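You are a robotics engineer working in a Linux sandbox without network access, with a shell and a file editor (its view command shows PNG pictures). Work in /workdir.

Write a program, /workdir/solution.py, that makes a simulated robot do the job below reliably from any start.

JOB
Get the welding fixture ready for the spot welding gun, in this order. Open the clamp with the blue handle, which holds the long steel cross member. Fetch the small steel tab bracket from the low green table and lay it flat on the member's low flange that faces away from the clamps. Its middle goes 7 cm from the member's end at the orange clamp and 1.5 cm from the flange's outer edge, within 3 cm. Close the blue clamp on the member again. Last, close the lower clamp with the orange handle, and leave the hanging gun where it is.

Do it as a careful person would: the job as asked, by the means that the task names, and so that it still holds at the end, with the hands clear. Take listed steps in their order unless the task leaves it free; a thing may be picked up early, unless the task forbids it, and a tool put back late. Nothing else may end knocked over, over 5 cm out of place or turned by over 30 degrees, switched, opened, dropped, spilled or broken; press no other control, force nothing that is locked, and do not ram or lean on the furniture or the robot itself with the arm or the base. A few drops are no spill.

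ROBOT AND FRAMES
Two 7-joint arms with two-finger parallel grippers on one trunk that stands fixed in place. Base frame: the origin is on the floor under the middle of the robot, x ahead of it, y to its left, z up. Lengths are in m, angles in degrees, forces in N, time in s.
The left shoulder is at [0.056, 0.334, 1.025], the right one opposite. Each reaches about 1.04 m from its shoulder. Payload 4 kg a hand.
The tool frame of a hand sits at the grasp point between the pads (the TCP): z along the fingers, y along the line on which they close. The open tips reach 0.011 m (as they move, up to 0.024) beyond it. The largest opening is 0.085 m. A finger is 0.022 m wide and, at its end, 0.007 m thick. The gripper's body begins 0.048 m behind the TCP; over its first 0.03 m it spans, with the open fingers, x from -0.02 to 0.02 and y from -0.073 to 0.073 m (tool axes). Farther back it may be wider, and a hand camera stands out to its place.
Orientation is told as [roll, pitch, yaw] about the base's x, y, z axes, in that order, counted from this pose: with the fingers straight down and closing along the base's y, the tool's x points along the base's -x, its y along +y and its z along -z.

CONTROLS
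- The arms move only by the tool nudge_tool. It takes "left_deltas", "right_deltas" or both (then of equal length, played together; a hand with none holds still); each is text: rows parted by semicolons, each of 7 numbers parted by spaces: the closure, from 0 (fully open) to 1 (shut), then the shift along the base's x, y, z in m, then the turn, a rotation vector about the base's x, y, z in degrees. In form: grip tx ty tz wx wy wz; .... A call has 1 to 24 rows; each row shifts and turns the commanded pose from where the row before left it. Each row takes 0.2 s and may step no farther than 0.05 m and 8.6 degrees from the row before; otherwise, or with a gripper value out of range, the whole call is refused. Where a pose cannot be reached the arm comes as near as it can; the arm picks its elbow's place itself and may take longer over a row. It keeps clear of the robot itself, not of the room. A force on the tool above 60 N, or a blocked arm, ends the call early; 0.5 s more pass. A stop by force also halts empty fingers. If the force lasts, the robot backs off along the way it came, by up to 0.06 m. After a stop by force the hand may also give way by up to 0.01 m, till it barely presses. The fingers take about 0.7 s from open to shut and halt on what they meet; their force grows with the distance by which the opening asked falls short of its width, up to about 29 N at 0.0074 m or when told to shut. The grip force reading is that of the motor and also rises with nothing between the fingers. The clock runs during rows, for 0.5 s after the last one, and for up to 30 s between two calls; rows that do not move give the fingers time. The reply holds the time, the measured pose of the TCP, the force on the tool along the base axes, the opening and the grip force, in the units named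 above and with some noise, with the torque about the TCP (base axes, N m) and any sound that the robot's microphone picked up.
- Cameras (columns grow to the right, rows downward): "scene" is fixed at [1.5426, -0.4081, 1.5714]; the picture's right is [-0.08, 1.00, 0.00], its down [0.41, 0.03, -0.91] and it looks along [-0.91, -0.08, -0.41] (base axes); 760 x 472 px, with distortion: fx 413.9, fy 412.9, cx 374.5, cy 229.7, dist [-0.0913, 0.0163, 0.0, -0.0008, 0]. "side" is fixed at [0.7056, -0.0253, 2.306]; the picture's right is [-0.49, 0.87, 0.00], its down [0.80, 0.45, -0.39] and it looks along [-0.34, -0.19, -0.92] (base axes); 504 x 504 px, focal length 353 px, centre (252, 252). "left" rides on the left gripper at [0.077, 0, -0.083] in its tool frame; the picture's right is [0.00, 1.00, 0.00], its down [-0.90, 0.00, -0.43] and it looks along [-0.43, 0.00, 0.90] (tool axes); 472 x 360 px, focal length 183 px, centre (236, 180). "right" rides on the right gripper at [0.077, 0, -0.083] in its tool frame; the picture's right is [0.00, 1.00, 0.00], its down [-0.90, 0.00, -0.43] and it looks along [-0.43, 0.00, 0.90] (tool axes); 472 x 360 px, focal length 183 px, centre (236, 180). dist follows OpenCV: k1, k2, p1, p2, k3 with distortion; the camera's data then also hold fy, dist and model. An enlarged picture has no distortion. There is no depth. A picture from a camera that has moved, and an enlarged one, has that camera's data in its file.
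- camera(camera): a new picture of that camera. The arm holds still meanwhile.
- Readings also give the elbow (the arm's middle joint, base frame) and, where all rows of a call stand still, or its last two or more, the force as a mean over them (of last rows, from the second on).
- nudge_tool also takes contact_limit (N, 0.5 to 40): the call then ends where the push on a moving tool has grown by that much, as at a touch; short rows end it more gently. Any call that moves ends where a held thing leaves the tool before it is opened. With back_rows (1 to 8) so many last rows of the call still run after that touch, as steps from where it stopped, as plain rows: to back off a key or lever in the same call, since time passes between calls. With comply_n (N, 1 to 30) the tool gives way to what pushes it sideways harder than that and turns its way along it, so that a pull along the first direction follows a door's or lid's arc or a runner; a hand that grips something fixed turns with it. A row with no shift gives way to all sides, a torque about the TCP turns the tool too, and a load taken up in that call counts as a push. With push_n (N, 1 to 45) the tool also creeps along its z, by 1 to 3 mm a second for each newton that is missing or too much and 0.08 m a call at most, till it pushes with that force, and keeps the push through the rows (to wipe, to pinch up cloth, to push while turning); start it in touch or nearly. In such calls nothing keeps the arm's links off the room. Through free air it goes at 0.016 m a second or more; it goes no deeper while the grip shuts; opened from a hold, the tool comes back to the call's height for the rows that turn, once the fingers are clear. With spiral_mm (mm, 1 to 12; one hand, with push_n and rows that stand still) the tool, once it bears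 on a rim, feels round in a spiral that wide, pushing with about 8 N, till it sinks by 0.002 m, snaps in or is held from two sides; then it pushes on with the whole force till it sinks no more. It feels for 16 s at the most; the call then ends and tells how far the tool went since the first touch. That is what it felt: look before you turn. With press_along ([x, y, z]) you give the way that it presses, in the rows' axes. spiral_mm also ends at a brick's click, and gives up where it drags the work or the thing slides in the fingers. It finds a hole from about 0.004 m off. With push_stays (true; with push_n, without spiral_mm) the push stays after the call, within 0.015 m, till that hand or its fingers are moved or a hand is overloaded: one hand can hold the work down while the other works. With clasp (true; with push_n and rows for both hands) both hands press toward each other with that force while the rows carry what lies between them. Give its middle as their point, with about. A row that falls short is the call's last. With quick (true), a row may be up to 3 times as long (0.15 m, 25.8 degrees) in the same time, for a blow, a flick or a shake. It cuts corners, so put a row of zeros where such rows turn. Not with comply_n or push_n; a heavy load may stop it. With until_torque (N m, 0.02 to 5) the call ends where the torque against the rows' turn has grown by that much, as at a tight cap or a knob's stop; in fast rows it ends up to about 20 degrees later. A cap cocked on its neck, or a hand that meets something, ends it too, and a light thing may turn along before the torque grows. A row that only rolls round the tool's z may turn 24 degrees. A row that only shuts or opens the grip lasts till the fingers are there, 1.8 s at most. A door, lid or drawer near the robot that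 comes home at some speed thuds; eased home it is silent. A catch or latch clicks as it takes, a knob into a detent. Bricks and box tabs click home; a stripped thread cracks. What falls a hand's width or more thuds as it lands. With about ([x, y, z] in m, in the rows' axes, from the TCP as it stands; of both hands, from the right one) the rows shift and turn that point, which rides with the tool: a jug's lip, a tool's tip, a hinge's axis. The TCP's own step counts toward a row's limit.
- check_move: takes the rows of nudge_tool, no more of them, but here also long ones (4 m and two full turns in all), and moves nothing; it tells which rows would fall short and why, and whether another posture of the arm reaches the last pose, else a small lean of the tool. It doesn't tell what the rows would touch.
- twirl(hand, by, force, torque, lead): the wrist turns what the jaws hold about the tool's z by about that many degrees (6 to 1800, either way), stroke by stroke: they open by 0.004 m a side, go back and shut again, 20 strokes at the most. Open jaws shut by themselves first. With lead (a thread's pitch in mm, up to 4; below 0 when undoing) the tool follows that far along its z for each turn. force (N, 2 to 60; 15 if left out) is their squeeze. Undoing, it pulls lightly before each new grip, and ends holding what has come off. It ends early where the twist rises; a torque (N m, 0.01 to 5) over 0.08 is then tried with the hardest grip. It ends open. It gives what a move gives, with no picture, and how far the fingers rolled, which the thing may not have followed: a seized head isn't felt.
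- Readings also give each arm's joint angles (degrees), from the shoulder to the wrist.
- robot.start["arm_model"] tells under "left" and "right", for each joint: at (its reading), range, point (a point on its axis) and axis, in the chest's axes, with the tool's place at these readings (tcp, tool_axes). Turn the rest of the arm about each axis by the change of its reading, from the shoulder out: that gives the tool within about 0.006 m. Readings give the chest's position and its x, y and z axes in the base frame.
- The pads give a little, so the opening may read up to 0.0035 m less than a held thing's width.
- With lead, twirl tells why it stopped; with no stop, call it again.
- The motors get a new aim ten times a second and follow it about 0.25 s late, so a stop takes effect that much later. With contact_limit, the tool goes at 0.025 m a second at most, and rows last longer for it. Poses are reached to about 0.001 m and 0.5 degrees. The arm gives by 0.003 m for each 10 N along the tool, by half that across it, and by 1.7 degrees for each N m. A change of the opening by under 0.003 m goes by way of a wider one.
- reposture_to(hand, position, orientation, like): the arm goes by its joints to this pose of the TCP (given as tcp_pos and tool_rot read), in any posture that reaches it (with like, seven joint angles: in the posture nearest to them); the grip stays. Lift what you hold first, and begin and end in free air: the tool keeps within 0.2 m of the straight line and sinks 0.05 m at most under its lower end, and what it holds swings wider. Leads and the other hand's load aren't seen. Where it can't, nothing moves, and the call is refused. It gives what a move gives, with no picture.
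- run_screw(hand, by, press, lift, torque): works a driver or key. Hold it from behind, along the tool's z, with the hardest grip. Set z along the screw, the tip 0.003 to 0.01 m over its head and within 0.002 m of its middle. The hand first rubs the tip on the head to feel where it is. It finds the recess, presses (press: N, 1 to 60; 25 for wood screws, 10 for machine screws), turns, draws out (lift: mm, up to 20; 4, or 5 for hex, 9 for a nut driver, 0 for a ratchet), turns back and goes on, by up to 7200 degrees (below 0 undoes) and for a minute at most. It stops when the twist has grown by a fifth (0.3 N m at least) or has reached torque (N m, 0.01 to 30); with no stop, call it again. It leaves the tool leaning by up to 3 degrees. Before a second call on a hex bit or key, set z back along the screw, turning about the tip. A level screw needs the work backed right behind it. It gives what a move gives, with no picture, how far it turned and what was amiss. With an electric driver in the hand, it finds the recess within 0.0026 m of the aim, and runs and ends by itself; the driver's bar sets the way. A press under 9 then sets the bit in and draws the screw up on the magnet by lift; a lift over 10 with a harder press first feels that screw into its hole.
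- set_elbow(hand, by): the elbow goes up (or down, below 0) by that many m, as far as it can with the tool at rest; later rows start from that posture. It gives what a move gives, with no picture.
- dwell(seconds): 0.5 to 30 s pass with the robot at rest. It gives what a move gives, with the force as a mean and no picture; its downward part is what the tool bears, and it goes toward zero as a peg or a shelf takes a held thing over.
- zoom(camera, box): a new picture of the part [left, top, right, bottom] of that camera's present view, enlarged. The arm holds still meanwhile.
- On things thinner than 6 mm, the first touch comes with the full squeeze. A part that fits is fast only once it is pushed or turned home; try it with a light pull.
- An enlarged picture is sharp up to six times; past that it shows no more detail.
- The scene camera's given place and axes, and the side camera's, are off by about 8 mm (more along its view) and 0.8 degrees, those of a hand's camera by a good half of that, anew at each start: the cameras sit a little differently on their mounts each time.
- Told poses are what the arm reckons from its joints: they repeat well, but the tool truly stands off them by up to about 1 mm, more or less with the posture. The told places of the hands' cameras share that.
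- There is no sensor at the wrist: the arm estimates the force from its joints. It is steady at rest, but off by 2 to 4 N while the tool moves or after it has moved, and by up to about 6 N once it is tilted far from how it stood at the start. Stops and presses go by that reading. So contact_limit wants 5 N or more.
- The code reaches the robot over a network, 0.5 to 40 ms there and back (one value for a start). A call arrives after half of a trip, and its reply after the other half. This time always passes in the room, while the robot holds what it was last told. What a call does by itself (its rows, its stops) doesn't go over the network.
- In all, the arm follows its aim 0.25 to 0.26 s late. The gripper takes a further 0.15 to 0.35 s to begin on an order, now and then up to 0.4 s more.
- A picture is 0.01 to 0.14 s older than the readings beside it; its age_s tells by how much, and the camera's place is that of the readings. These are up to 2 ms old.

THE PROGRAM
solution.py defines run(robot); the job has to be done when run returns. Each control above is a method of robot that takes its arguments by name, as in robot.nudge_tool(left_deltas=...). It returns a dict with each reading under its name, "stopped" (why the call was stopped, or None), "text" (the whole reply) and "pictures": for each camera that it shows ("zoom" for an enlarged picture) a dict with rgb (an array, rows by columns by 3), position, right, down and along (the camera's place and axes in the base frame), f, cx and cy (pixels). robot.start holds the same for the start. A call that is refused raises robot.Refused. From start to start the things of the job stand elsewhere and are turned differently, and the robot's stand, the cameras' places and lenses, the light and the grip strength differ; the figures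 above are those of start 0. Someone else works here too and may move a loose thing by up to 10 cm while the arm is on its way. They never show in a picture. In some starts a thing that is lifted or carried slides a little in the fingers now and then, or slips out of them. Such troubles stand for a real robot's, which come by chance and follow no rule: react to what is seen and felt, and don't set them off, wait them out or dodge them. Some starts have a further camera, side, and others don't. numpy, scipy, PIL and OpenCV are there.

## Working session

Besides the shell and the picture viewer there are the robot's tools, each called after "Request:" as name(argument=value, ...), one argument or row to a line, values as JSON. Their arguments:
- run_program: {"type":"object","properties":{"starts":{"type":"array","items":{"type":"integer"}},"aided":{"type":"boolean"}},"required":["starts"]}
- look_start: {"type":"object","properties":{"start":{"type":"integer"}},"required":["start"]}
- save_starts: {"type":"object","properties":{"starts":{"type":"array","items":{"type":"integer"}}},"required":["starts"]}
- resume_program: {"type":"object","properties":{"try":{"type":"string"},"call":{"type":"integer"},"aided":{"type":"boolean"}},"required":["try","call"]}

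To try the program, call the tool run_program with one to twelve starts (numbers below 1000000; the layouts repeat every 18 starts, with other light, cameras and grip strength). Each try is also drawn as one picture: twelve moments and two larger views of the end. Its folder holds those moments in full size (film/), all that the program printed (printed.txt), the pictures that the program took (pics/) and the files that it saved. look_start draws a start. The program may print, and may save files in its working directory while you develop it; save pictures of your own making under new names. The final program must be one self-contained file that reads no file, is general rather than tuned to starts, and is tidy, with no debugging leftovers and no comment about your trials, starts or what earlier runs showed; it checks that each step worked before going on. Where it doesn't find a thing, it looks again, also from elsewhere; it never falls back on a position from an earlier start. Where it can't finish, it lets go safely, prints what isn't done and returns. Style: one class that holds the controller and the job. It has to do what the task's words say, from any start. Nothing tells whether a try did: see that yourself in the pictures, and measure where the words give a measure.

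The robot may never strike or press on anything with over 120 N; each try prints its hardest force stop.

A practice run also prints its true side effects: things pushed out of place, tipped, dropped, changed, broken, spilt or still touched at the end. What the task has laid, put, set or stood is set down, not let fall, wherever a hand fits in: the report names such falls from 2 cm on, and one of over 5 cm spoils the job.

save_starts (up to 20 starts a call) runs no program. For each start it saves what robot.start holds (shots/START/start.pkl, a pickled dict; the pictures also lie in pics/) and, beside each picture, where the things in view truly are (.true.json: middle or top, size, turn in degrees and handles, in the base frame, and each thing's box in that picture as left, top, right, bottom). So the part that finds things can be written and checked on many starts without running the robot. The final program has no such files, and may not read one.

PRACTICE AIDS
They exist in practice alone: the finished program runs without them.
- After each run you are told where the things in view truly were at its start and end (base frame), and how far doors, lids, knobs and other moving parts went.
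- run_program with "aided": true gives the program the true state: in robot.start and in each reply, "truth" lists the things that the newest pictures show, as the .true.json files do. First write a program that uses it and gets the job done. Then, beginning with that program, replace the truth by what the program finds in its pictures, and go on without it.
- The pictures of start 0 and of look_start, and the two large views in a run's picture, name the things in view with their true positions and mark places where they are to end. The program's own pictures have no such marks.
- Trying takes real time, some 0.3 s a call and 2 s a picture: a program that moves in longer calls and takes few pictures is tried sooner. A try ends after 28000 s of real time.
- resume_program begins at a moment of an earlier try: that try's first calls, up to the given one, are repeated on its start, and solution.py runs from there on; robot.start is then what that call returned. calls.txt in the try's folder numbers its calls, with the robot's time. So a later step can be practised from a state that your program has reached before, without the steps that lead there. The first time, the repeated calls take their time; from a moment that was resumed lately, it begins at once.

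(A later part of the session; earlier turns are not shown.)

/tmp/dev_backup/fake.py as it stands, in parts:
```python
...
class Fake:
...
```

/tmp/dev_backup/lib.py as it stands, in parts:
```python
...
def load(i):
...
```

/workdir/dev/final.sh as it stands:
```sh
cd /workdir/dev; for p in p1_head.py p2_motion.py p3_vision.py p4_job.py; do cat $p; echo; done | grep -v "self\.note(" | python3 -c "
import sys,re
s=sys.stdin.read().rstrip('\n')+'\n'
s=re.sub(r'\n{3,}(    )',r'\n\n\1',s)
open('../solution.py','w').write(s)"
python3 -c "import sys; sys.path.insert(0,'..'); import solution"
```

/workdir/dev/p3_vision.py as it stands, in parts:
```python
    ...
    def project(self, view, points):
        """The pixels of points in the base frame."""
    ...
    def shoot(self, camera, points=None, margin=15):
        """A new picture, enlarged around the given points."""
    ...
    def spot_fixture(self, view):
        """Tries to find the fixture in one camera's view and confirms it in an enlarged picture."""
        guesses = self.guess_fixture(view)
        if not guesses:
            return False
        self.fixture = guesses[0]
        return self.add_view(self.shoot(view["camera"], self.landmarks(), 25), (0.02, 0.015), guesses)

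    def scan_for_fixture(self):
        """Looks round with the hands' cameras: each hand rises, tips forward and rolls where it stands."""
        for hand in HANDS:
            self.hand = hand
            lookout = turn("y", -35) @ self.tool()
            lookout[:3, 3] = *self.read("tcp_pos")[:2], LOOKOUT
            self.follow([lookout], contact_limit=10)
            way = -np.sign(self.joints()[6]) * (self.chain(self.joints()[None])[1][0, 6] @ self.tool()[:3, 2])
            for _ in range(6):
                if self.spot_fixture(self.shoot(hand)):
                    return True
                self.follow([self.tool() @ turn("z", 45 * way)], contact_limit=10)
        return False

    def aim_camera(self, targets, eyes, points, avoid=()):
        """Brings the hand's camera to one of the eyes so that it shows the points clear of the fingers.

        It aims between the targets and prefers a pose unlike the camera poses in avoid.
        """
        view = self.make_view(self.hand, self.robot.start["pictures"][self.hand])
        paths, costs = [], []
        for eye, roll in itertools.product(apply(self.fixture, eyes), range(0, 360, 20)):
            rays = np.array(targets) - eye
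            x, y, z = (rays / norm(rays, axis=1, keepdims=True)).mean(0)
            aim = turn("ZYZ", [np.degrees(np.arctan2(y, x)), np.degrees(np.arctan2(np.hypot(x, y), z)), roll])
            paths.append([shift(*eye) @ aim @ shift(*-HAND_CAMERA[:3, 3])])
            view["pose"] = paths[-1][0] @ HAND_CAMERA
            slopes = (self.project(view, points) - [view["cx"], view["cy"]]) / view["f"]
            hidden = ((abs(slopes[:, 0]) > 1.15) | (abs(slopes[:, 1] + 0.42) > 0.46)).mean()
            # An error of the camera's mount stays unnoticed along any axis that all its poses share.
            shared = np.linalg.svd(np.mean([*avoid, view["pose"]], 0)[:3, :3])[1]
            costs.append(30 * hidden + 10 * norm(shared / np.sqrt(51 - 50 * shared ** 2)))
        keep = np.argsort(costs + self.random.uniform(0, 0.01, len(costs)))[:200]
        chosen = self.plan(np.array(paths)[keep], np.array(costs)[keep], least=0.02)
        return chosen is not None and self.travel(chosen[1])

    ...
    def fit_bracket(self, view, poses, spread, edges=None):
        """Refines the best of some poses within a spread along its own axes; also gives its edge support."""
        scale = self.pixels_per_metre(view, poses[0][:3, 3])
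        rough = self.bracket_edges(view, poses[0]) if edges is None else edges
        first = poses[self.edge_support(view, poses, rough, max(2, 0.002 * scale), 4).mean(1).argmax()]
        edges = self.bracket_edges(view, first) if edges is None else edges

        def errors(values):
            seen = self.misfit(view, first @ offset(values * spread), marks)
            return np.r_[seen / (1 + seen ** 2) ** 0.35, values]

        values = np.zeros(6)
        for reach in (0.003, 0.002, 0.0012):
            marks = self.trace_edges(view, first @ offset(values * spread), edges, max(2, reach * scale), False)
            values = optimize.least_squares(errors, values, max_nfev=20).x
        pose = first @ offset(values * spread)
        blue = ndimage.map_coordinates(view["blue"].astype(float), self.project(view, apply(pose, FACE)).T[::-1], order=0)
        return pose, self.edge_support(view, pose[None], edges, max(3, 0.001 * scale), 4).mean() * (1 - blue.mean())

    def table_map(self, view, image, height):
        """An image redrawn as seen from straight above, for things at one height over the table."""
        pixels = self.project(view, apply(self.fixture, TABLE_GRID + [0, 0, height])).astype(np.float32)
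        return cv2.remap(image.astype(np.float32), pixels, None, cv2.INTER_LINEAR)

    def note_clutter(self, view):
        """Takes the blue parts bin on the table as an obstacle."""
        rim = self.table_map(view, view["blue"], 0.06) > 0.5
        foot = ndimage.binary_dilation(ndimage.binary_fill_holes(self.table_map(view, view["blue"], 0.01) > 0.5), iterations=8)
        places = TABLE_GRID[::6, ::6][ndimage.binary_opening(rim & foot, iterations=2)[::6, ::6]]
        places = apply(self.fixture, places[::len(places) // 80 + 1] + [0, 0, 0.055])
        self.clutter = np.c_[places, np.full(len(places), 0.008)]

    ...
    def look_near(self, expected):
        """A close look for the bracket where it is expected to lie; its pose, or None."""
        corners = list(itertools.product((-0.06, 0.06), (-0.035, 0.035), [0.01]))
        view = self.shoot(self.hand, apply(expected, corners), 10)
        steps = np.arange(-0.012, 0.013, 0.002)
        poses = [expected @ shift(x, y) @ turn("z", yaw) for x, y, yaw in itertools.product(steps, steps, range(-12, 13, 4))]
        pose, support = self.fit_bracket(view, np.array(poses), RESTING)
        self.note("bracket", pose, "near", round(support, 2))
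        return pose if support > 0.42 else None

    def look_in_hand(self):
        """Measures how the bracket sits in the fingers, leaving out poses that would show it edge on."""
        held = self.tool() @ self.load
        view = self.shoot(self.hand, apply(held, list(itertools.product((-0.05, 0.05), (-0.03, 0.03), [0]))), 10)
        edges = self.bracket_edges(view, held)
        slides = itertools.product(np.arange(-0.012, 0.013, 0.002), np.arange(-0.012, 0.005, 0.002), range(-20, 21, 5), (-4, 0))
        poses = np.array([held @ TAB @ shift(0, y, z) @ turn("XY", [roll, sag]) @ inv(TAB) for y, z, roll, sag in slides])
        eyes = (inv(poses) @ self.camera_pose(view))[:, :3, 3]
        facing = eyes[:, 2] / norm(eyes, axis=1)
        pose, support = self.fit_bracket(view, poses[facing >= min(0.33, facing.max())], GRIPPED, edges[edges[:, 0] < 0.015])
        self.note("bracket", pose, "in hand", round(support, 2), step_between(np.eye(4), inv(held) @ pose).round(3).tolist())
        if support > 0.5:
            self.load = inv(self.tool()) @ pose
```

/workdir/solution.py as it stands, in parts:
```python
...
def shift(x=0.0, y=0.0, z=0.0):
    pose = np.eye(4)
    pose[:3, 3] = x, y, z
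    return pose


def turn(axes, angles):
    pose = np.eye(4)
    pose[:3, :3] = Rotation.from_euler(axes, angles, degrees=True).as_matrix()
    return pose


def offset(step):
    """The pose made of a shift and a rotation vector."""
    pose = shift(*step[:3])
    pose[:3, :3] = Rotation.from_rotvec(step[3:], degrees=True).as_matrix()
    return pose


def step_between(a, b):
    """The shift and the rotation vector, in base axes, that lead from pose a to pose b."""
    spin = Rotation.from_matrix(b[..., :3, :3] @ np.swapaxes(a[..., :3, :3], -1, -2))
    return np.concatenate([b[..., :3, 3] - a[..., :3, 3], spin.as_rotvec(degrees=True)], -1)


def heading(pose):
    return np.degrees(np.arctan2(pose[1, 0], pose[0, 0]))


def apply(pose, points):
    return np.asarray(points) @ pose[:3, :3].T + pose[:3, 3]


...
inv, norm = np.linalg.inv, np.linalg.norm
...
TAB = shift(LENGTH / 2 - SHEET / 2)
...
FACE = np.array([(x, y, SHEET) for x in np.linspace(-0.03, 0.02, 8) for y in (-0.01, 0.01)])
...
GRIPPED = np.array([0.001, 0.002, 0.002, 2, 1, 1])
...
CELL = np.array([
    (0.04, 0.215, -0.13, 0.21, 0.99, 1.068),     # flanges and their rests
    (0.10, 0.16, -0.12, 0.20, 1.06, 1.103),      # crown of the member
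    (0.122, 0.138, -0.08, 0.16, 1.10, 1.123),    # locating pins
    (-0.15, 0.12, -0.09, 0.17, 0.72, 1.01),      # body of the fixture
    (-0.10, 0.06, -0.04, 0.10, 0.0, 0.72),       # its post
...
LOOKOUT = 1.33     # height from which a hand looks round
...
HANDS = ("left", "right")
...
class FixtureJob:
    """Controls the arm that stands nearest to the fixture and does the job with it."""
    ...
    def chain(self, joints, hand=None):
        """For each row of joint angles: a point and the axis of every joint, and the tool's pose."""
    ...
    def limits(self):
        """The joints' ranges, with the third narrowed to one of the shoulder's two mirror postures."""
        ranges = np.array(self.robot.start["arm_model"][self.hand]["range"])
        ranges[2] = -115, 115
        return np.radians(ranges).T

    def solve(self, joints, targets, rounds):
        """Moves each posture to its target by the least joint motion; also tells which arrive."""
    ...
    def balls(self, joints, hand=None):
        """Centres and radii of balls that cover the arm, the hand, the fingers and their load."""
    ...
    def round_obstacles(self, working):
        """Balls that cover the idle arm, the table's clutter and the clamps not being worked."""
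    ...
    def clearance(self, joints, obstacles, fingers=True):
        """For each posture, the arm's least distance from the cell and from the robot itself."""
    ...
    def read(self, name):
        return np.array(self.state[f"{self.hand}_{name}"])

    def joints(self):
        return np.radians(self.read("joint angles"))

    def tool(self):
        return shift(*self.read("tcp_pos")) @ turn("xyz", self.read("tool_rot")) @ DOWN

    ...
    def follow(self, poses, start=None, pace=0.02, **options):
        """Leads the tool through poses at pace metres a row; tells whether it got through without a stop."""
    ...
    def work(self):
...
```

```bash
cd /workdir/dev && cat p4_job.py
```

```text
    # ---- Working the clamps ----

    def handle_hold(self, name, angle, side, when_shut, when_open, flip):
        """The tool's pose with a handle between the pads; its lean changes evenly along the arc."""
        lean = np.interp(angle, (SHUT, OPEN), (when_shut, when_open))
        return (self.handle_frame(name, angle) @ shift(z=CLAMPS[name]["hold"])
                @ turn("ZY", [side, lean]) @ DOWN @ turn("z", flip))

    def plan_swing(self, name, target):
        """Chooses how to take a handle to the target or, where the arm is cramped, part of the way.

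        Returns the angle at which the swing ends, the hold, the tool's path and the first posture.
        """
        clamp, start = CLAMPS[name], self.angles[name]
        ends = (target, (start + target) / 2) if abs(target - start) > 60 else (target,)
        for least, end in itertools.product((0.025, 0.01), ends):
            sides = clamp["sides"] + clamp["loose sides"] * (min(start, end) > 30)
            holds = list(itertools.product(sides, *clamp["leans"], (0, 180)))
            paths = []
            for hold in holds:
                arc = [self.handle_hold(name, angle, *hold) for angle in np.linspace(start, end, 11)]
                paths.append([arc[0] @ shift(z=-back) for back in (0.075, 0.04)] + arc
                             + [arc[-1] @ shift(z=-back) for back in (0.04, 0.075)])
            costs = [0.7 * (side % 90 != 0) + abs(a - b) / 100 for side, a, b, _ in holds]
            chosen = self.plan(paths, costs, name, least)
            if chosen is not None:
                return end, holds[chosen[0]], paths[chosen[0]], chosen[1]
        raise RuntimeError(f"the arm cannot reach the {name} handle")

    def swing_handle(self, name, target, beyond):
        """Takes a handle between the pads and leads it along its arc, slowly at both ends.

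        The arm gives under the toggle's force, so it aims beyond the end by some degrees
        and takes that back as the fingers open.
        """
        self.grip(0.06)
        end, hold, path, posture = self.plan_swing(name, target)
        self.note("swing", name, end, hold)
        if not self.travel(posture):
            return
        past = self.handle_hold(name, end + beyond * (end == target), *hold)
        if (self.follow(path[2:3], contact_limit=15) and 0.015 < self.grip(0) < 0.035
                and self.follow(path[3:4], start=path[2], pace=0.003)
                and self.follow(path[4:-3], start=path[3], pace=0.01)):
            self.angles[name] = end
            if self.follow([path[-3], past], start=path[-4], pace=0.002, contact_limit=CLAMPS[name]["push"]):
                self.opening = 0.06
                self.follow([past, path[-3]], start=past, pace=0.006)
        self.grip(0.06)
        self.follow([self.tool() @ shift(z=-0.075)], pace=0.01)

    def set_clamp(self, name, target):
        """Works a clamp till its handle is seen at the target."""
        sweep = np.vstack([self.sleeve_points(name, angle) for angle in np.linspace(SHUT, OPEN, 4)])
        for beyond in (8, 10, 12, 14, 14, 14):
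            self.swing_handle(name, target, -beyond if target == SHUT else 0)
            if abs(self.measure_handle(name, self.shoot(self.hand, sweep)) - target) <= (2.5 if target == SHUT else 8):
                return
        raise RuntimeError(f"the {name} handle stays at {self.angles[name]:.0f} degrees")

    # ---- Moving the bracket ----

    def grasp_pose(self, grasp, shut=False):
        """The tool's pose in the bracket's frame, before the fingers shut or after."""
        across, lean, flip, rock, twist = grasp._replace(rock=0, twist=0) if shut else grasp
        height = (0.002 if across else 0.005) + 0.011 * abs(np.sin(np.radians(lean))) + abs(rock) / 12000
        return (TAB @ shift(-0.005 * across) @ turn("ZY", [twist + 90 * across, rock])
                @ shift(z=height) @ turn("XZ", [lean, 90 + flip]) @ DOWN @ shift(z=-FINGERTIP))

    def grasp_opening(self, grasp):
        return (0.06 if grasp.across else 0.022) + 0.0005 * abs(grasp.rock) + 0.0004 * abs(grasp.twist)

    def carry_path(self, pose, spot, grasp, yaw):
        """Tool poses that go down to the bracket and take it to a spot, turning it by about yaw."""
        taken, laid = pose @ self.grasp_pose(grasp), spot @ self.grasp_pose(grasp, shut=True)
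        path = [taken @ shift(z=-back) for back in (0.06, 0.03, 0, 0.05)]
        lifted, hovering = path[-1][:3, 3], laid[:3, 3] + [0, 0, HOVER]
        bend = apply(self.fixture, HOIST) if hovering[2] - lifted[2] > 0.2 else (lifted + hovering) / 2
        yaw += (heading(spot) - heading(pose) - yaw + 180) % 360 - 180
        righting = step_between(turn("z", yaw) @ taken, laid) * [0, 0, 0, 1, 1, 1]
        for s in np.arange(1, 11) / 10:
            path.append(turn("z", (s - 1) * yaw) @ offset(s * righting) @ turn("z", yaw) @ taken)
            path[-1][:3, 3] = (1 - s) ** 2 * lifted + 2 * s * (1 - s) * bend + s ** 2 * hovering
        return path + [laid]

    def plan_carry(self, pose):
        """Chooses how to take the bracket to its place or, failing that, to where it is easier to take.

        Returns the spot, the grasp, the turn on the way and the arm's first posture.
        """
        on_flange = [(self.fixture @ shift(*GOAL) @ turn("z", -90 * np.sign(lean)), lean)
                     for lean in (-25, -20, -15, 15, 20, 25)]
        on_table = [(self.fixture @ shift(*OPEN_SPOT) @ turn("z", yaw), lean)
                    for lean in (-55, -42, -28, -14, 0, 14, 28, 42, 55) for yaw in (20, 70, 120)]
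        for endings, across, rocks, twists in ((on_flange, False, range(0, 21, 5), (0,)),
                                               (on_flange, False, range(0, 26, 5), (-20, 0, 20)),
                                               (on_table, True, (0,), (-25, 0, 25)),
                                               (on_table, False, (-15, 0, 15, 25), (-20, 0, 20))):
            options = [(spot, Grasp(across, lean, flip, rock, twist), yaw)
                       for (spot, lean), flip, rock, twist in itertools.product(endings, (0, 180), rocks, twists)
                       for yaw in (heading(spot) - heading(pose)) % 360 - np.array([0, 360]) if abs(yaw) < 270]
            costs = [abs(grasp.lean) / 30 + abs(grasp.rock) / 15 + abs(grasp.twist) / 30 + abs(yaw) / 200
                     for _, grasp, yaw in options]
            self.opening = self.grasp_opening(options[-1][1])
            chosen = self.plan([self.carry_path(pose, *option) for option in options], costs, "bracket")
            if chosen is not None:
                return *options[chosen[0]], chosen[1]
        raise RuntimeError("the arm cannot reach the bracket where it lies")

    def holding(self):
        """Tells whether there is still something between the shut fingers."""
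        return self.read("grip_width") > 0.0008

    def let_go(self, retreat):
        self.grip(self.read("grip_width") + 0.02)
        self.load = None
        self.follow([retreat @ self.tool()], pace=0.01)

    def pick(self, path, grasp):
        """Goes down to the bracket and pinches it; backs off again where that fails."""
        width = WIDTH if grasp.across else SHEET
        self.follow(path[1:2])
        self.follow(path[2:3], pace=0.003, contact_limit=8)
        if self.is_at(path[2]) and width - 0.004 < self.grip(0) < width + 0.003 and self.holding():
            self.load = inv(self.grasp_pose(grasp, shut=True))
            return True
        self.grip(self.grasp_opening(grasp))
        self.follow(path[:1])
        return False

    def touchdown(self, tool, spot):
        """The tool's pose, turned like the given one, in which the bracket as held meets the spot."""
        held = tool @ self.load
        return shift(*spot[:3, 3] - [*held[:2, 3], apply(held, CORNERS)[:, 2].min()]) @ tool

    def convey(self, path, spot):
        """Carries the bracket till it hovers over the spot; on the way to the flange it watches for sliding."""
        def stretch(poses, pace, look):
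            arrived = self.follow(poses, pace=pace) and self.holding()
            if arrived and look and self.in_place(spot):
                self.look_in_hand()
            return arrived

        return (stretch(path[3:4], 0.01, False) and stretch(path[4:11], 0.025, True)
                and stretch(path[11:13] + [shift(z=HOVER) @ self.touchdown(path[-1], spot)], 0.015, True))

    def lower(self, tool, spot):
        """Lowers the bracket onto a spot; tells whether it is felt to rest there.

        It lands no lower than with the tool in the given pose, and higher where it has slid.
        """
        laid = self.touchdown(tool, spot)
        deepest = shift(z=min(tool[2, 3] - laid[2, 3], 0) - 0.015) @ laid
        self.follow([shift(z=0.012) @ laid], pace=0.004, contact_limit=8)
        for _ in range(2):
            self.follow([deepest], pace=0.0012, contact_limit=6)
            if self.tool()[2, 3] - laid[2, 3] < 0.01:
                return bool(self.state["stopped"]) and self.holding()
        return False

    def put_back(self, path, pose, posture):
        """Frees the fingers; a bracket that they still hold first goes back to where it was taken."""
        if self.holding():
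            nearest = norm(step_between(np.array(path[:-1]), self.tool())[:, :3], axis=1).argmin()
            back = path[nearest:2:-1]
            if not (self.can_follow(back + path[2:3]) and self.follow(back, pace=0.015)):
                self.travel(posture)
            self.lower(path[2], pose)
            self.let_go(path[0] @ inv(path[2]))
        self.grip(0.05)
        self.load = None

    def carry_bracket(self, pose):
        """Picks the bracket up and lays it down elsewhere; where it is then seen to lie, or None."""
        spot, grasp, yaw, posture = self.plan_carry(pose)
        self.note("pick", tuple(grasp), round(yaw), apply(inv(self.fixture), spot[:3, 3]).round(2))
        self.grip(self.grasp_opening(grasp))
        pose = self.look_near(pose) if self.travel(posture) else None
        if pose is None:
            return None
        path = self.carry_path(pose, spot, grasp, yaw)
        if not self.can_follow(path):
            self.note("MARK not clear")
            return pose
        try:
            if self.pick(path, grasp) and self.convey(path, spot) and self.lower(path[-1], spot):
                self.let_go(shift(z=0.05))
                return self.look_near(spot)
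        finally:
            if self.load is not None:
                self.note("MARK put back", self.holding())
                self.put_back(path, pose, posture)
        return None

    def in_place(self, pose):
        return norm(apply(inv(self.fixture), pose[:3, 3]) - GOAL) < 0.02

    def fetch_bracket(self):
        """Brings the bracket to the flange, again if need be, till it is seen in its place."""
        pose = self.find_bracket()
        for _ in range(12):
            pose = self.carry_bracket(pose)
            if pose is None:
                pose = self.find_bracket()
            if self.in_place(pose):
                return
        raise RuntimeError("the bracket does not get to its place")

    # ---- The job ----

    def check_result(self):
        """Looks once more that the bracket lies in its place and both handles are home."""
        pose = self.find_on_flange()
        if pose is None or not self.in_place(pose):
            raise RuntimeError("the bracket is no longer seen in its place")
        view = self.view_fixture()
        for name in CLAMPS:
            if self.measure_handle(name, view) > SHUT + 5:
                self.set_clamp(name, SHUT)

    def withdraw(self):
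        """Opens the hand and takes the arm back to where it began."""
        try:
            if self.views:
                self.grip(0.06)
                self.travel(np.radians(self.robot.start[self.hand + "_joint angles"]))
        except self.robot.Refused as reason:
            print(f"The arm stays where it is ({reason}).")

    def work(self):
        steps = [("finding the fixture", self.locate_fixture),
                 ("opening the blue clamp", lambda: self.set_clamp("blue", OPEN)),
                 ("laying the bracket on the flange", self.fetch_bracket),
                 ("closing the blue clamp", lambda: self.set_clamp("blue", SHUT)),
                 ("closing the orange clamp", lambda: self.set_clamp("orange", SHUT)),
                 ("the last check", self.check_result)]
        for k, (_, step) in enumerate(steps):
            try:
                step()
            except (RuntimeError, self.robot.Refused) as reason:
                print(f"Not done: {', '.join(name for name, _ in steps[k:])} ({reason}).")
                break
        self.withdraw()


def run(robot):
    FixtureJob(robot).work()
```

```bash
cd /workdir && ls; ls -d tries/026* runs/026* 2>/dev/null; d=$(find . -maxdepth 3 -type d -name '*026*' | head); echo $d; for x in $d; do ls $x; done
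```

```text
dev
pics
runs
shots
solution.py
start0
runs/026_start58
runs/026_start59
./runs/026_start58 ./runs/026_start59
calls.txt
film
film.png
log.txt
pics
printed.txt
solution.py
calls.txt
film
film.png
log.txt
pics
printed.txt
solution.py
```

```bash
cd /workdir/runs/026_start59 && cat calls.txt | cut -c1-260; cat printed.txt | cut -c1-400; cut -c1-400 log.txt | head -60
```

```text
1 14.4 s nudge_tool
2 14.5 s camera
3 16.7 s nudge_tool
4 16.8 s camera
5 18.9 s nudge_tool
6 19.0 s camera
7 19.4 s zoom
8 22.4 s nudge_tool
9 22.5 s camera
10 23.9 s nudge_tool
11 24.0 s camera
12 24.3 s zoom
13 26.5 s nudge_tool
14 26.6 s camera
15 26.8 s zoom
16 29.6 s nudge_tool
17 38.1 s nudge_tool
18 38.2 s camera
19 38.8 s camera
True
1  nudge 14.4 [0.278  0.5599 1.3305] F [ 0.9  1.1 -0.6] w 0.0851 0.0 gap [0.038] []
3  nudge 16.7 [0.2786 0.5602 1.3304] F [ 1.5  0.1 -1.8] w 0.0851 0.1 gap [0.027] []
5  nudge 18.9 [0.2778 0.5607 1.3301] F [ 0.   1.2 -0.5] w 0.0851 0.0 gap [0.006] []
7 view left [-0.12, -0.14, 0.05, 0.11, -0.08, -0.07] 0.0 ERR [-349.7  627.9   56.5] 174.0 mount [0. 0. 0. 0. 0. 0.]
8  nudge 22.4 [ 0.2597 -0.4181  1.2735] F [1.5 1.1 0.8] w 0.0851 0.1 gap [-0.052] []
10  nudge 23.9 [ 0.2642 -0.4195  1.2736] F [-0.9  3.5 -2.1] w 0.0851 0.0 gap [-0.052] ["stopped in row 4 (left hand): the force on the tool changed by as much as was asked; the commanded pose now lies on the row's line, as far along as the tool got"]
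10 
12 view left [-0.08, 0.08, 0.13, 0.38, 0.13, 0.11] 0.0 ERR [-323.3  586.8   39.5] 170.0 mount [0. 0. 0. 0. 0. 0.]
13  nudge 26.5 [ 0.3394 -0.452   1.2909] F [0.2 2.1 0.9] w 0.0851 0.0 gap [-0.052] ["stopped in row 5 (left hand): the force on the tool changed by as much as was asked; the commanded pose now lies on the row's line, as far along as the tool got"]
13 
15 view left [0.49, 0.15, 0.55, 0.19, -0.11, 0.19] 0.0 ERR [-353.7  503.4    5. ] 178.0 mount [0. 0. 0. 0. 0. 0.]
16  nudge 29.6 [ 0.2291 -0.5515  1.3254] F [ 1.8  0.7 -0.6] w 0.0851 0.1 gap [-0.052] []
17  nudge 38.1 [0.0954 0.3453 1.3243] F [-1.1 -1.1 -1.7] w 0.0851 0.0 gap [-0.015] []
19 view right [1.25, 0.42, 0.52, 0.46, 0.46, 0.42] 0.0096 ERR [ 0.1  0.9 -5. ] 0.04 mount [-0.   4.4 -2.5  0.1  0.1  0.1]
```

View /workdir/runs/026_start59/film.png

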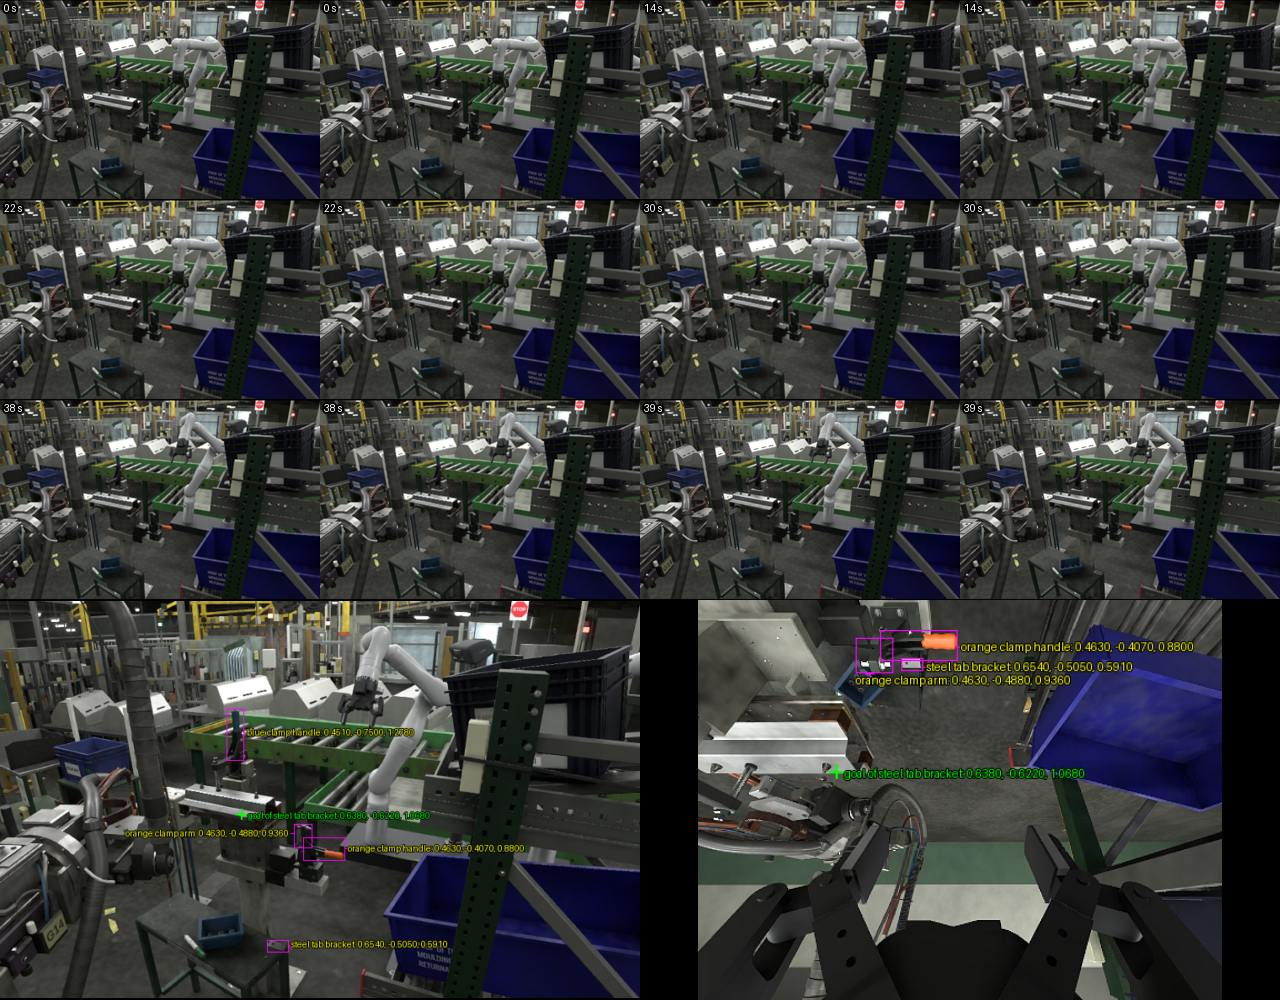

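```bash
cd /workdir/runs/026_start59 && ls film pics; for f in pics/*left*.json; do echo $f; python3 -c "
import json,sys
d=json.load(open('$f')); print(d.get('position'), d.get('along'))"; done
```

```text
film:
00_0s.png
01_0s.png
02_14s.png
03_14s.png
04_22s.png
05_22s.png
06_30s.png
07_30s.png
08_38s.png
09_38s.png
10_39s.png
11_39s.png

pics:
000_left.json
000_left.png
000_right.json
000_right.png
000_scene.json
000_scene.png
000_side.json
000_side.png
003_left.json
003_left.png
005_left.json
005_left.png
007_left.json
007_left.png
008_zoom.json
008_zoom.png
011_left.json
011_left.png
013_left.json
013_left.png
014_zoom.json
014_zoom.png
016_left.json
016_left.png
017_zoom.json
017_zoom.png
022_right.json
022_right.png
023_right.json
023_right.png
pics/000_left.json
[0.2022, 0.5589, 1.0665] [0.4291, -0.0005, -0.9033]
pics/003_left.json
[0.1682, 0.5587, 1.3549] [0.8693, 0.0032, -0.4942]
pics/005_left.json
[0.187, 0.6133, 1.3684] [0.7646, -0.3021, -0.5695]
pics/007_left.json
[0.2312, 0.636, 1.3991] [0.5161, -0.429, -0.7413]
pics/011_left.json
[0.2765, 0.6135, 1.4296] [0.2619, -0.3042, -0.9159]
pics/013_left.json
[0.2784, 0.6024, 1.436] [0.2355, -0.2315, -0.9439]
pics/016_left.json
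[0.2798, 0.5883, 1.441] [0.2149, -0.1331, -0.9675]
```

```bash
cd /workdir/dev && cat t15.py | head -80; cat p9_log.py; cat p9_fallback.py; ls ../shots | wc -l; tail -30 ../solution.py
```

```text
# whole job on a kinematic stand-in with true poses: counts planning failures
from fake import *
from solution import *
import collections
class Dry(FixtureJob):
    def note(s,*a):
        if a[0]=='plan': s.plans.append((float(a[3]),a[-1]))
        if a[0]=='HOP': s.hops+=1
        if a[0]=='swing': s.ev.append(str(int(a[2]))+str(a[3]).replace(' ',''))
        if 'MARK' in a[0]: s.ev.append(s.stage+':'+a[0][5:]+str(a[1:]))
    def shoot(s,camera,points=None,margin=0): return dict(pose=s.tool()@HAND_CAMERA)
    def grip(s,o):
        s.opening=o; return s.w
    def route(s,g):
        n=FixtureJob.route(s,g)
        if n: s.len.append(round(float(norm(np.diff(n,axis=0),axis=1).sum()),1))
        return n
    def holding(s): return True
    def lower(s,tool,spot): return s.follow([spot@inv(s.load)])
    def pick(s,path,grasp):
        s.w=(WIDTH if grasp.across else SHEET); return FixtureJob.pick(s,path,grasp)
    def look_in_hand(s): return True
    def look_near(s,e): return e
def dry(i,seed,B=None):
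    r=Fake(i); r.s['stopped']=None; j=Dry(r); j.random=np.random.default_rng(seed); j.fixture=r.F; j.hand='left' if apply(j.fixture,GOAL)[1]>0 else 'right'
    j.plans=[];j.hops=0;j.ev=[];j.len=[]; t=time.time()
    b=r.T['steel tab bracket']; B=shift(*b['centre'][:2],TABLE_TOP)@turn('z',b['yaw']) if B is None else j.fixture@B
    try:
        j.stage='view'; tried=[]; j.doubt=.012
        for k in range(3): tried.append(j.view_fixture(tried)['pose']); j.doubt=.003 if k==0 else .001
        j.stage='open'; j.w=.025
        for k in range(3):
            j.swing_handle('blue',OPEN,0)
            if j.angles['blue']==OPEN: break
            j.ev.append('open again')
        j.stage='find'; eyes=list(itertools.product((0.18,0.24,0.3),(0.26,0.32),(0.82,0.88))); area=apply(j.fixture,list(itertools.product((0.17,0.41),(.1,.29),[TABLE_TOP])))
        if not j.aim_camera(area,eyes,area): j.ev.append('no table view')
        j.stage='carry'; j.w=.002
        for k in range(3):
            B=j.carry_bracket(B) 
            if B is None: j.ev.append('carry failed'); break
            if j.in_place(B): break
            j.ev.append('regrasp')
        j.w=.025
        for n in CLAMPS:
            j.stage=n
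            for k in range(3):
                j.swing_handle(n,SHUT,-6)
                if j.angles[n]==SHUT: break
                j.ev.append(n+' again')
        j.stage='end'; j.view_fixture(); j.stage='home'; j.travel(np.radians(r.start[j.hand+'_joint angles']))
    except RuntimeError as e: j.ev.append(str(e))
    print(i,seed,f'{time.time()-t:.0f}s hops',j.hops,'len',j.len,'gap',[int(p[0]*1000) for p in j.plans],j.ev,flush=True)
    return j
if __name__=='__main__':
    for i in map(int,sys.argv[2:]): dry(i,int(sys.argv[1]))


class _Spy:
    def __init__(s, r):
        s.r = r; s.start = r.start; s.Refused = r.Refused; s.n = 0
        s.T = {t['name']: t for t in r.start.get('truth', [])}
    def __getattr__(s, k):
        def f(**a):
            s.n += 1
            o = getattr(s.r, k)(**a)
            s.T.update({t['name']: t for t in o.get('truth', [])})
            return o
        return f
def _note(self, *a):
    T = self.robot.T; a = list(a)
    if a[0] == 'bracket' and a[1] is not None:
        P = a[1]; c = apply(P, [0, 0, .011])
        a[1] = (apply(inv(self.fixture), c).round(3), round(float(np.degrees(np.arctan2(P[1, 0], P[0, 0]))), 1), round(float(np.degrees(np.arccos(min(1, P[2, 2])))), 1))
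        if 'steel tab bracket' in T:
            t = T['steel tab bracket']; a += ['ERR', ((c - t['centre']) * 1000).round(1), t['yaw'], t['tilt'], 'AT', apply(inv(self.fixture), t['centre']).round(3)]
    elif a[0] == 'bracket' and 'steel tab bracket' in T:
        t = T['steel tab bracket']; a += [t['yaw'], t['tilt'], 'AT', apply(inv(self.fixture), t['centre']).round(3)]
    if a[0] == 'view' and 'blue clamp handle' in T:
        b = T['blue clamp handle']; F = shift(*b['pivot'][:2]) @ turn('z', np.degrees(np.arctan2(b['axis'][1], b['axis'][0])) + 90)
        a += ['ERR', ((apply(inv(F) @ self.fixture, GOAL) - GOAL) * 1000).round(1), step_between(F, self.fixture)[5].round(2), 'mount', (self.mounts[a[1]] * [1e3, 1e3, 1e3, 1, 1, 1]).round(1)]
    if a[0] == 'angle' and T: a += ['TRUE', T.get(a[1] + ' clamp handle', {}).get('now')]
    with open('log.txt', 'a') as f, np.printoptions(suppress=True): print(self.robot.n, *a, file=f)
FixtureJob.note = _note
_run = run
def run(robot):
    _run(_Spy(robot))
import pickle as _pk
_shoot = FixtureJob.shoot
def _shot(self, *a, **k):
    import sys
    v = _shoot(self, *a, **k); who = sys._getframe(1).f_code.co_name
    if self.hand and who in ('look_in_hand', 'look_near', 'find_on_table', 'find_on_flange', 'set_clamp'):
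        d = dict(pic={k: v[k] for k in ('rgb', 'position', 'right', 'down', 'along', 'f', 'cx', 'cy')}, hand=self.hand, tool=self.tool(), load=self.load, fixture=self.fixture, mounts=self.mounts, T=self.robot.T, angles=self.angles, expected=sys._getframe(1).f_locals.get('expected'))
        _pk.dump(d, open(f'{who}_{self.robot.n:03d}.pkl', 'wb'))
    return v
FixtureJob.shoot = _shot
_pc = FixtureJob.plan_carry
def _plan_carry(self, pose):
    spot, *rest = _pc(self, pose)
    if not hasattr(self, 'once'):
        self.once = True; spot = self.fixture @ shift(0, 0.035, 0) @ inv(self.fixture) @ spot
    return spot, *rest
FixtureJob.plan_carry = _plan_carry
def run(robot):
    s = _Spy(robot); s.start = dict(s.start); s.start['pictures'] = {k: v for k, v in s.start['pictures'].items() if k in HANDS}
    _run(s)
96
    T = self.robot.T; a = list(a)
    if a[0] == 'bracket' and a[1] is not None:
        P = a[1]; c = apply(P, [0, 0, .011])
        a[1] = (apply(inv(self.fixture), c).round(3), round(float(np.degrees(np.arctan2(P[1, 0], P[0, 0]))), 1), round(float(np.degrees(np.arccos(min(1, P[2, 2])))), 1))
        if 'steel tab bracket' in T:
            t = T['steel tab bracket']; a += ['ERR', ((c - t['centre']) * 1000).round(1), t['yaw'], t['tilt'], 'AT', apply(inv(self.fixture), t['centre']).round(3)]
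    elif a[0] == 'bracket' and 'steel tab bracket' in T:
        t = T['steel tab bracket']; a += [t['yaw'], t['tilt'], 'AT', apply(inv(self.fixture), t['centre']).round(3)]
    if a[0] == 'view' and 'blue clamp handle' in T:
        b = T['blue clamp handle']; F = shift(*b['pivot'][:2]) @ turn('z', np.degrees(np.arctan2(b['axis'][1], b['axis'][0])) + 90)
        a += ['ERR', ((apply(inv(F) @ self.fixture, GOAL) - GOAL) * 1000).round(1), step_between(F, self.fixture)[5].round(2), 'mount', (self.mounts[a[1]] * [1e3, 1e3, 1e3, 1, 1, 1]).round(1)]
    if a[0] == 'angle' and T: a += ['TRUE', T.get(a[1] + ' clamp handle', {}).get('now')]
    with open('log.txt', 'a') as f, np.printoptions(suppress=True): print(self.robot.n, *a, file=f)
FixtureJob.note = _note
_run = run
def run(robot):
    _run(_Spy(robot))
import pickle as _pk
_shoot = FixtureJob.shoot
def _shot(self, *a, **k):
    import sys
    v = _shoot(self, *a, **k); who = sys._getframe(1).f_code.co_name
    if self.hand and who in ('look_in_hand', 'look_near', 'find_on_table', 'find_on_flange', 'set_clamp'):
        d = dict(pic={k: v[k] for k in ('rgb', 'position', 'right', 'down', 'along', 'f', 'cx', 'cy')}, hand=self.hand, tool=self.tool(), load=self.load, fixture=self.fixture, mounts=self.mounts, T=self.robot.T, angles=self.angles, expected=sys._getframe(1).f_locals.get('expected'))
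        _pk.dump(d, open(f'{who}_{self.robot.n:03d}.pkl', 'wb'))
    return v
FixtureJob.shoot = _shot
def run(robot):
    s = _Spy(robot); s.start = dict(s.start); s.start['pictures'] = {k: v for k, v in s.start['pictures'].items() if k in HANDS}
    j = FixtureJob(s); j.fixture = np.eye(4); print(j.scan_for_fixture())
```

```bash
cd /workdir/dev && sh final.sh && cat > t27.py <<'E'
from fake import *
from solution import *
def go(i,hand,place,tip):
    r=Fake(i); j=FixtureJob(r); j.fixture=r.F; j.hand=hand
    a=j.tool(); b=turn('y',-tip)@a; b[:3,3]=place(a)
    st=step_between(a,b); P=[]
    for s in np.linspace(0,1,15):
        p=offset(st*s*[0,0,0,1,1,1])@a; p[:3,3]=a[:3,3]+st[:3]*s; P.append(p)
    q=j.joints()[None]; Q=[]
    for p in P: q=j.solve(q,p[None],6)[0]; Q.append(q[0])
    for k in range(1,25): x=Q[14].copy(); x[6]+=k*np.pi/12; Q.append(x)
    Q=np.array(Q); lo,hi=j.limits()
    return j.clearance(Q,j.round_obstacles(None)).min(), np.minimum(Q[:15]-lo,hi-Q[:15]).min()
F=np.array([[*Fake(i).F[:2,3],heading(Fake(i).F)] for i in range(96)]); print(F.min(0),F.max(0))
for name,place in dict(asis=lambda a:(*a[:2,3],1.33),x15=lambda a:(.15,np.sign(a[1,3])*.62,1.33),x10=lambda a:(.10,np.sign(a[1,3])*.62,1.33),x12=lambda a:(.12,a[1,3],1.33)).items():
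  for hand in HANDS:
    R=np.array([go(i,hand,place,35) for i in range(96)]); print(name,hand,np.percentile(R[:,0],[0,10,50]).round(3),R[:,1].min().round(2),'59:',R[59].round(3))
E
python3 t27.py
```

```text
[ 0.45 -0.75  0.  ] [ 0.6364  0.6    90.    ]
asis left [-0.052 -0.052 -0.026] -0.38 59: [-0.025  0.232]
asis right [0.01  0.014 0.106] -0.78 59: [ 0.01 -0.78]
x15 left [-0.054 -0.054 -0.041] -1.7 59: [-0.025 -0.09 ]
x15 right [0.022 0.023 0.098] -1.45 59: [ 0.022 -1.443]
x10 left [-0.054 -0.054 -0.041] -1.94 59: [-0.025 -0.217]
x10 right [0.016 0.017 0.073] -1.63 59: [ 0.02 -1.63]
x12 left [-0.054 -0.054 -0.026] -0.63 59: [-0.025 -0.093]
x12 right [-0.017 -0.012  0.083] -1.55 59: [-0.017 -1.553]
```

```bash
cd /workdir/dev && cat > t28.py <<'E'
from fake import *
from solution import *
def go(i,hand,place,tip,rolls=24):
    r=Fake(i); j=FixtureJob(r); j.fixture=r.F; j.hand=hand
    a=j.tool(); b=turn('y',-tip)@a; b[:3,3]=place(a)
    st=step_between(a,b); P=[]
    for s in np.linspace(0,1,15):
        p=offset(st*s*[0,0,0,1,1,1])@a; p[:3,3]=a[:3,3]+st[:3]*s; P.append(p)
    q=j.joints()[None]; Q=[]
    for p in P: q=j.solve(q,p[None],6)[0]; Q.append(q[0])
    for k in range(1,rolls+1): x=Q[14].copy(); x[6]+=k*np.pi/12; Q.append(x)
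    Q=np.array(Q); c,rad=j.balls(Q); c=apply(inv(j.fixture),c[:,5:]); rad=rad[5:]
    sq=0
    for k in range(3):
        v=c[...,k,None]; sq=sq+np.maximum(np.maximum(CELL[:,2*k]-v,v-CELL[:,2*k+1]),0)**2
    d=np.sqrt(sq)-rad[None,:,None]
    k=np.unravel_index(d.argmin(),d.shape)
    return round(d[0].min(),3),round(d.min(),3),tuple(int(x) for x in k)
for i in range(18):
    F=Fake(i).F
    print(i,F[:2,3].round(2),round(heading(F)),'|',*[f"{n}:{go(i,h,p,35)[1:]}".replace('np.float64','') for n,p in (('asis',lambda a:(*a[:2,3],1.33)),('in',lambda a:(.2,np.sign(a[1,3])*.55,1.33))) for h in HANDS], go(i,'left',lambda a:a[:3,3],0,0)[0])
E
python3 t28.py
```

```text
0 [ 0.45 -0.75] 0 | asis:((-0.025), (0, 13, 12)) asis:((0.153), (0, 36, 3)) in:((-0.025), (0, 13, 12)) in:((0.153), (0, 36, 3)) -0.025
1 [ 0.45 -0.65] 0 | asis:((-0.041), (0, 14, 10)) asis:((0.153), (0, 36, 3)) in:((-0.041), (0, 14, 10)) in:((0.153), (0, 36, 3)) -0.041
2 [ 0.45 -0.65] 0 | asis:((-0.041), (0, 14, 10)) asis:((0.153), (0, 36, 3)) in:((-0.041), (0, 14, 10)) in:((0.153), (0, 36, 3)) -0.041
3 [0.64 0.14] 45 | asis:((0.141), (0, 36, 0)) asis:((0.316), (14, 0, 21)) in:((-0.025), (21, 18, 12)) in:((0.229), (14, 3, 21)) 0.141
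4 [ 0.5 -0.6] 0 | asis:((0.015), (0, 29, 12)) asis:((0.105), (0, 36, 3)) in:((0.015), (0, 29, 12)) in:((0.105), (0, 36, 3)) 0.015
5 [ 0.45 -0.75] 0 | asis:((-0.025), (0, 13, 12)) asis:((0.153), (0, 36, 3)) in:((-0.025), (0, 13, 12)) in:((0.153), (0, 36, 3)) -0.025
6 [ 0.45 -0.65] 0 | asis:((-0.041), (0, 14, 10)) asis:((0.153), (0, 36, 3)) in:((-0.041), (0, 14, 10)) in:((0.153), (0, 36, 3)) -0.041
7 [0.64 0.14] 45 | asis:((-0.052), (6, 5, 12)) asis:((0.316), (14, 0, 21)) in:((-0.054), (4, 7, 12)) in:((0.229), (14, 3, 21)) -0.014
8 [ 0.45 -0.75] 0 | asis:((-0.025), (0, 13, 12)) asis:((0.153), (0, 37, 3)) in:((-0.025), (0, 13, 12)) in:((0.153), (0, 37, 3)) -0.025
9 [0.5 0.6] 90 | asis:((0.124), (0, 37, 0)) asis:((0.17), (0, 36, 21)) in:((0.124), (0, 37, 0)) in:((0.168), (1, 36, 21)) 0.124
10 [ 0.45 -0.65] 0 | asis:((-0.041), (0, 14, 10)) asis:((0.153), (0, 37, 3)) in:((-0.041), (0, 14, 10)) in:((0.153), (0, 37, 3)) -0.041
11 [ 0.45 -0.65] 0 | asis:((-0.041), (0, 14, 10)) asis:((0.127), (0, 36, 0)) in:((-0.041), (0, 14, 10)) in:((0.127), (0, 36, 0)) -0.041
12 [0.64 0.14] 45 | asis:((-0.052), (6, 5, 12)) asis:((0.316), (14, 0, 21)) in:((-0.054), (4, 7, 12)) in:((0.229), (14, 3, 21)) -0.014
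13 [0.64 0.14] 45 | asis:((-0.052), (6, 5, 12)) asis:((0.316), (14, 0, 21)) in:((-0.054), (4, 7, 12)) in:((0.229), (14, 3, 21)) -0.014
14 [ 0.45 -0.75] 0 | asis:((-0.025), (0, 13, 12)) asis:((0.153), (0, 36, 3)) in:((-0.025), (0, 13, 12)) in:((0.153), (0, 36, 3)) -0.025
15 [ 0.45 -0.75] 0 | asis:((-0.026), (0, 13, 12)) asis:((0.153), (0, 36, 3)) in:((-0.026), (0, 13, 12)) in:((0.153), (0, 36, 3)) -0.026
16 [ 0.45 -0.75] 0 | asis:((-0.026), (0, 13, 12)) asis:((0.153), (0, 36, 3)) in:((-0.026), (0, 13, 12)) in:((0.153), (0, 36, 3)) -0.026
17 [ 0.45 -0.45] 0 | asis:((-0.05), (0, 9, 12)) asis:((0.167), (0, 37, 3)) in:((-0.05), (0, 9, 12)) in:((0.167), (0, 37, 3)) -0.05
```

```bash
cd /workdir/dev && python3 - <<'E'
s=open('p3_vision.py').read()
a=s.index('    def scan_for_fixture'); b=s.index('    def aim_camera')
s=s[:a]+'''    def scan_for_fixture(self):
        """Looks round with the hands' cameras, the higher first: each rises, tips forward and rolls while it is free."""
        for hand in sorted(HANDS, key=lambda hand: -self.state[hand + "_tcp_pos"][2]):
            self.hand = hand
            lookout = turn("y", -35) @ self.tool()
            lookout[:3, 3] = *self.read("tcp_pos")[:2], LOOKOUT
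            way = -np.sign(self.joints()[6]) * (self.chain(self.joints()[None])[1][0, 6] @ self.tool()[:3, 2])
            for roll in range(0, 270, 45):
                before = self.tool()
                if not self.follow([lookout @ turn("z", way * roll)], contact_limit=8):
                    self.follow([before])
                    break
                if self.spot_fixture(self.shoot(hand)):
                    return True
        return False

'''.replace('''Looks round with the hands' cameras, the higher first: each rises, tips forward and rolls while it is free.''','''Looks round with each hand, the higher first: it rises, tips forward and rolls till it meets something.''')+s[b:]
def rep(x,y):
    global s
    assert s.count(x)==1,x
    s=s.replace(x,y)
rep('''        blue = ndimage.map_coordinates(view["blue"].astype(float), self.project(view, apply(pose, FACE)).T[::-1], order=0)
''','''        face = self.project(view, apply(pose, FACE))
        blue = ndimage.map_coordinates(view["blue"].astype(float), face.T[::-1], order=0)
''')
rep('''        foot = ndimage.binary_dilation(ndimage.binary_fill_holes(self.table_map(view, view["blue"], 0.01) > 0.5), iterations=8)
''','''        foot = self.table_map(view, view["blue"], 0.01) > 0.5
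        foot = ndimage.binary_dilation(ndimage.binary_fill_holes(foot), iterations=8)
''')
rep('''        poses = [expected @ shift(x, y) @ turn("z", yaw) for x, y, yaw in itertools.product(steps, steps, range(-12, 13, 4))]
''','''        poses = [expected @ shift(x, y) @ turn("z", yaw)
                 for x, y, yaw in itertools.product(steps, steps, range(-12, 13, 4))]
''')
rep('''        slides = itertools.product(np.arange(-0.012, 0.013, 0.002), np.arange(-0.012, 0.005, 0.002), range(-20, 21, 5), (-4, 0))
        poses = np.array([held @ TAB @ shift(0, y, z) @ turn("XY", [roll, sag]) @ inv(TAB) for y, z, roll, sag in slides])
''','''        slides = itertools.product(np.arange(-0.012, 0.013, 0.002), np.arange(-0.012, 0.005, 0.002))
        poses = np.array([held @ TAB @ shift(0, y, z) @ turn("XY", [roll, sag]) @ inv(TAB)
                          for (y, z), roll, sag in itertools.product(slides, range(-20, 21, 5), (-4, 0))])
''')
rep('''        pose, support = self.fit_bracket(view, poses[facing >= min(0.33, facing.max())], GRIPPED, edges[edges[:, 0] < 0.015])
''','''        poses = poses[facing >= min(0.33, facing.max())]
        pose, support = self.fit_bracket(view, poses, GRIPPED, edges[edges[:, 0] < 0.015])
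''')
s=s.replace('note_clutter','mark_clutter')
open('p3_vision.py','w').write(s)
E
sh final.sh; awk 'length>120{print FILENAME": "FNR": "length}' ../solution.py; grep -n -i "note\|truth\|debug\|open(\|pickle\|start [0-9]" ../solution.py; python3 -m pyflakes ../solution.py 2>&1 | head; python3 - <<'E'
import re,collections
s=open('/workdir/solution.py').read()
names=set(re.findall(r'def (\w+)',s))|set(re.findall(r'\b([A-Z][A-Z_]{2,})\b',s))
for n in sorted(names):
    if len(re.findall(r'\b'+n+r'\b',s))<2: print('once:',n)
E
wc -l ../solution.py; cp ../solution.py final_candidate.py
cat >> ../solution.py <<'E'


class _Only:
    def __init__(s, r):
        s.r = r; s.start = dict(r.start); s.Refused = r.Refused
        s.start['pictures'] = {k: v for k, v in s.start['pictures'].items() if k in HANDS}
    def __getattr__(s, k): return getattr(s.r, k)
def run(robot):
    FixtureJob(_Only(robot)).work()
E
```

```text
python3.13: No module named pyflakes
once: INTER_LINEAR
once: ZYZ
once: __init__
once: run
1145 ../solution.py
```

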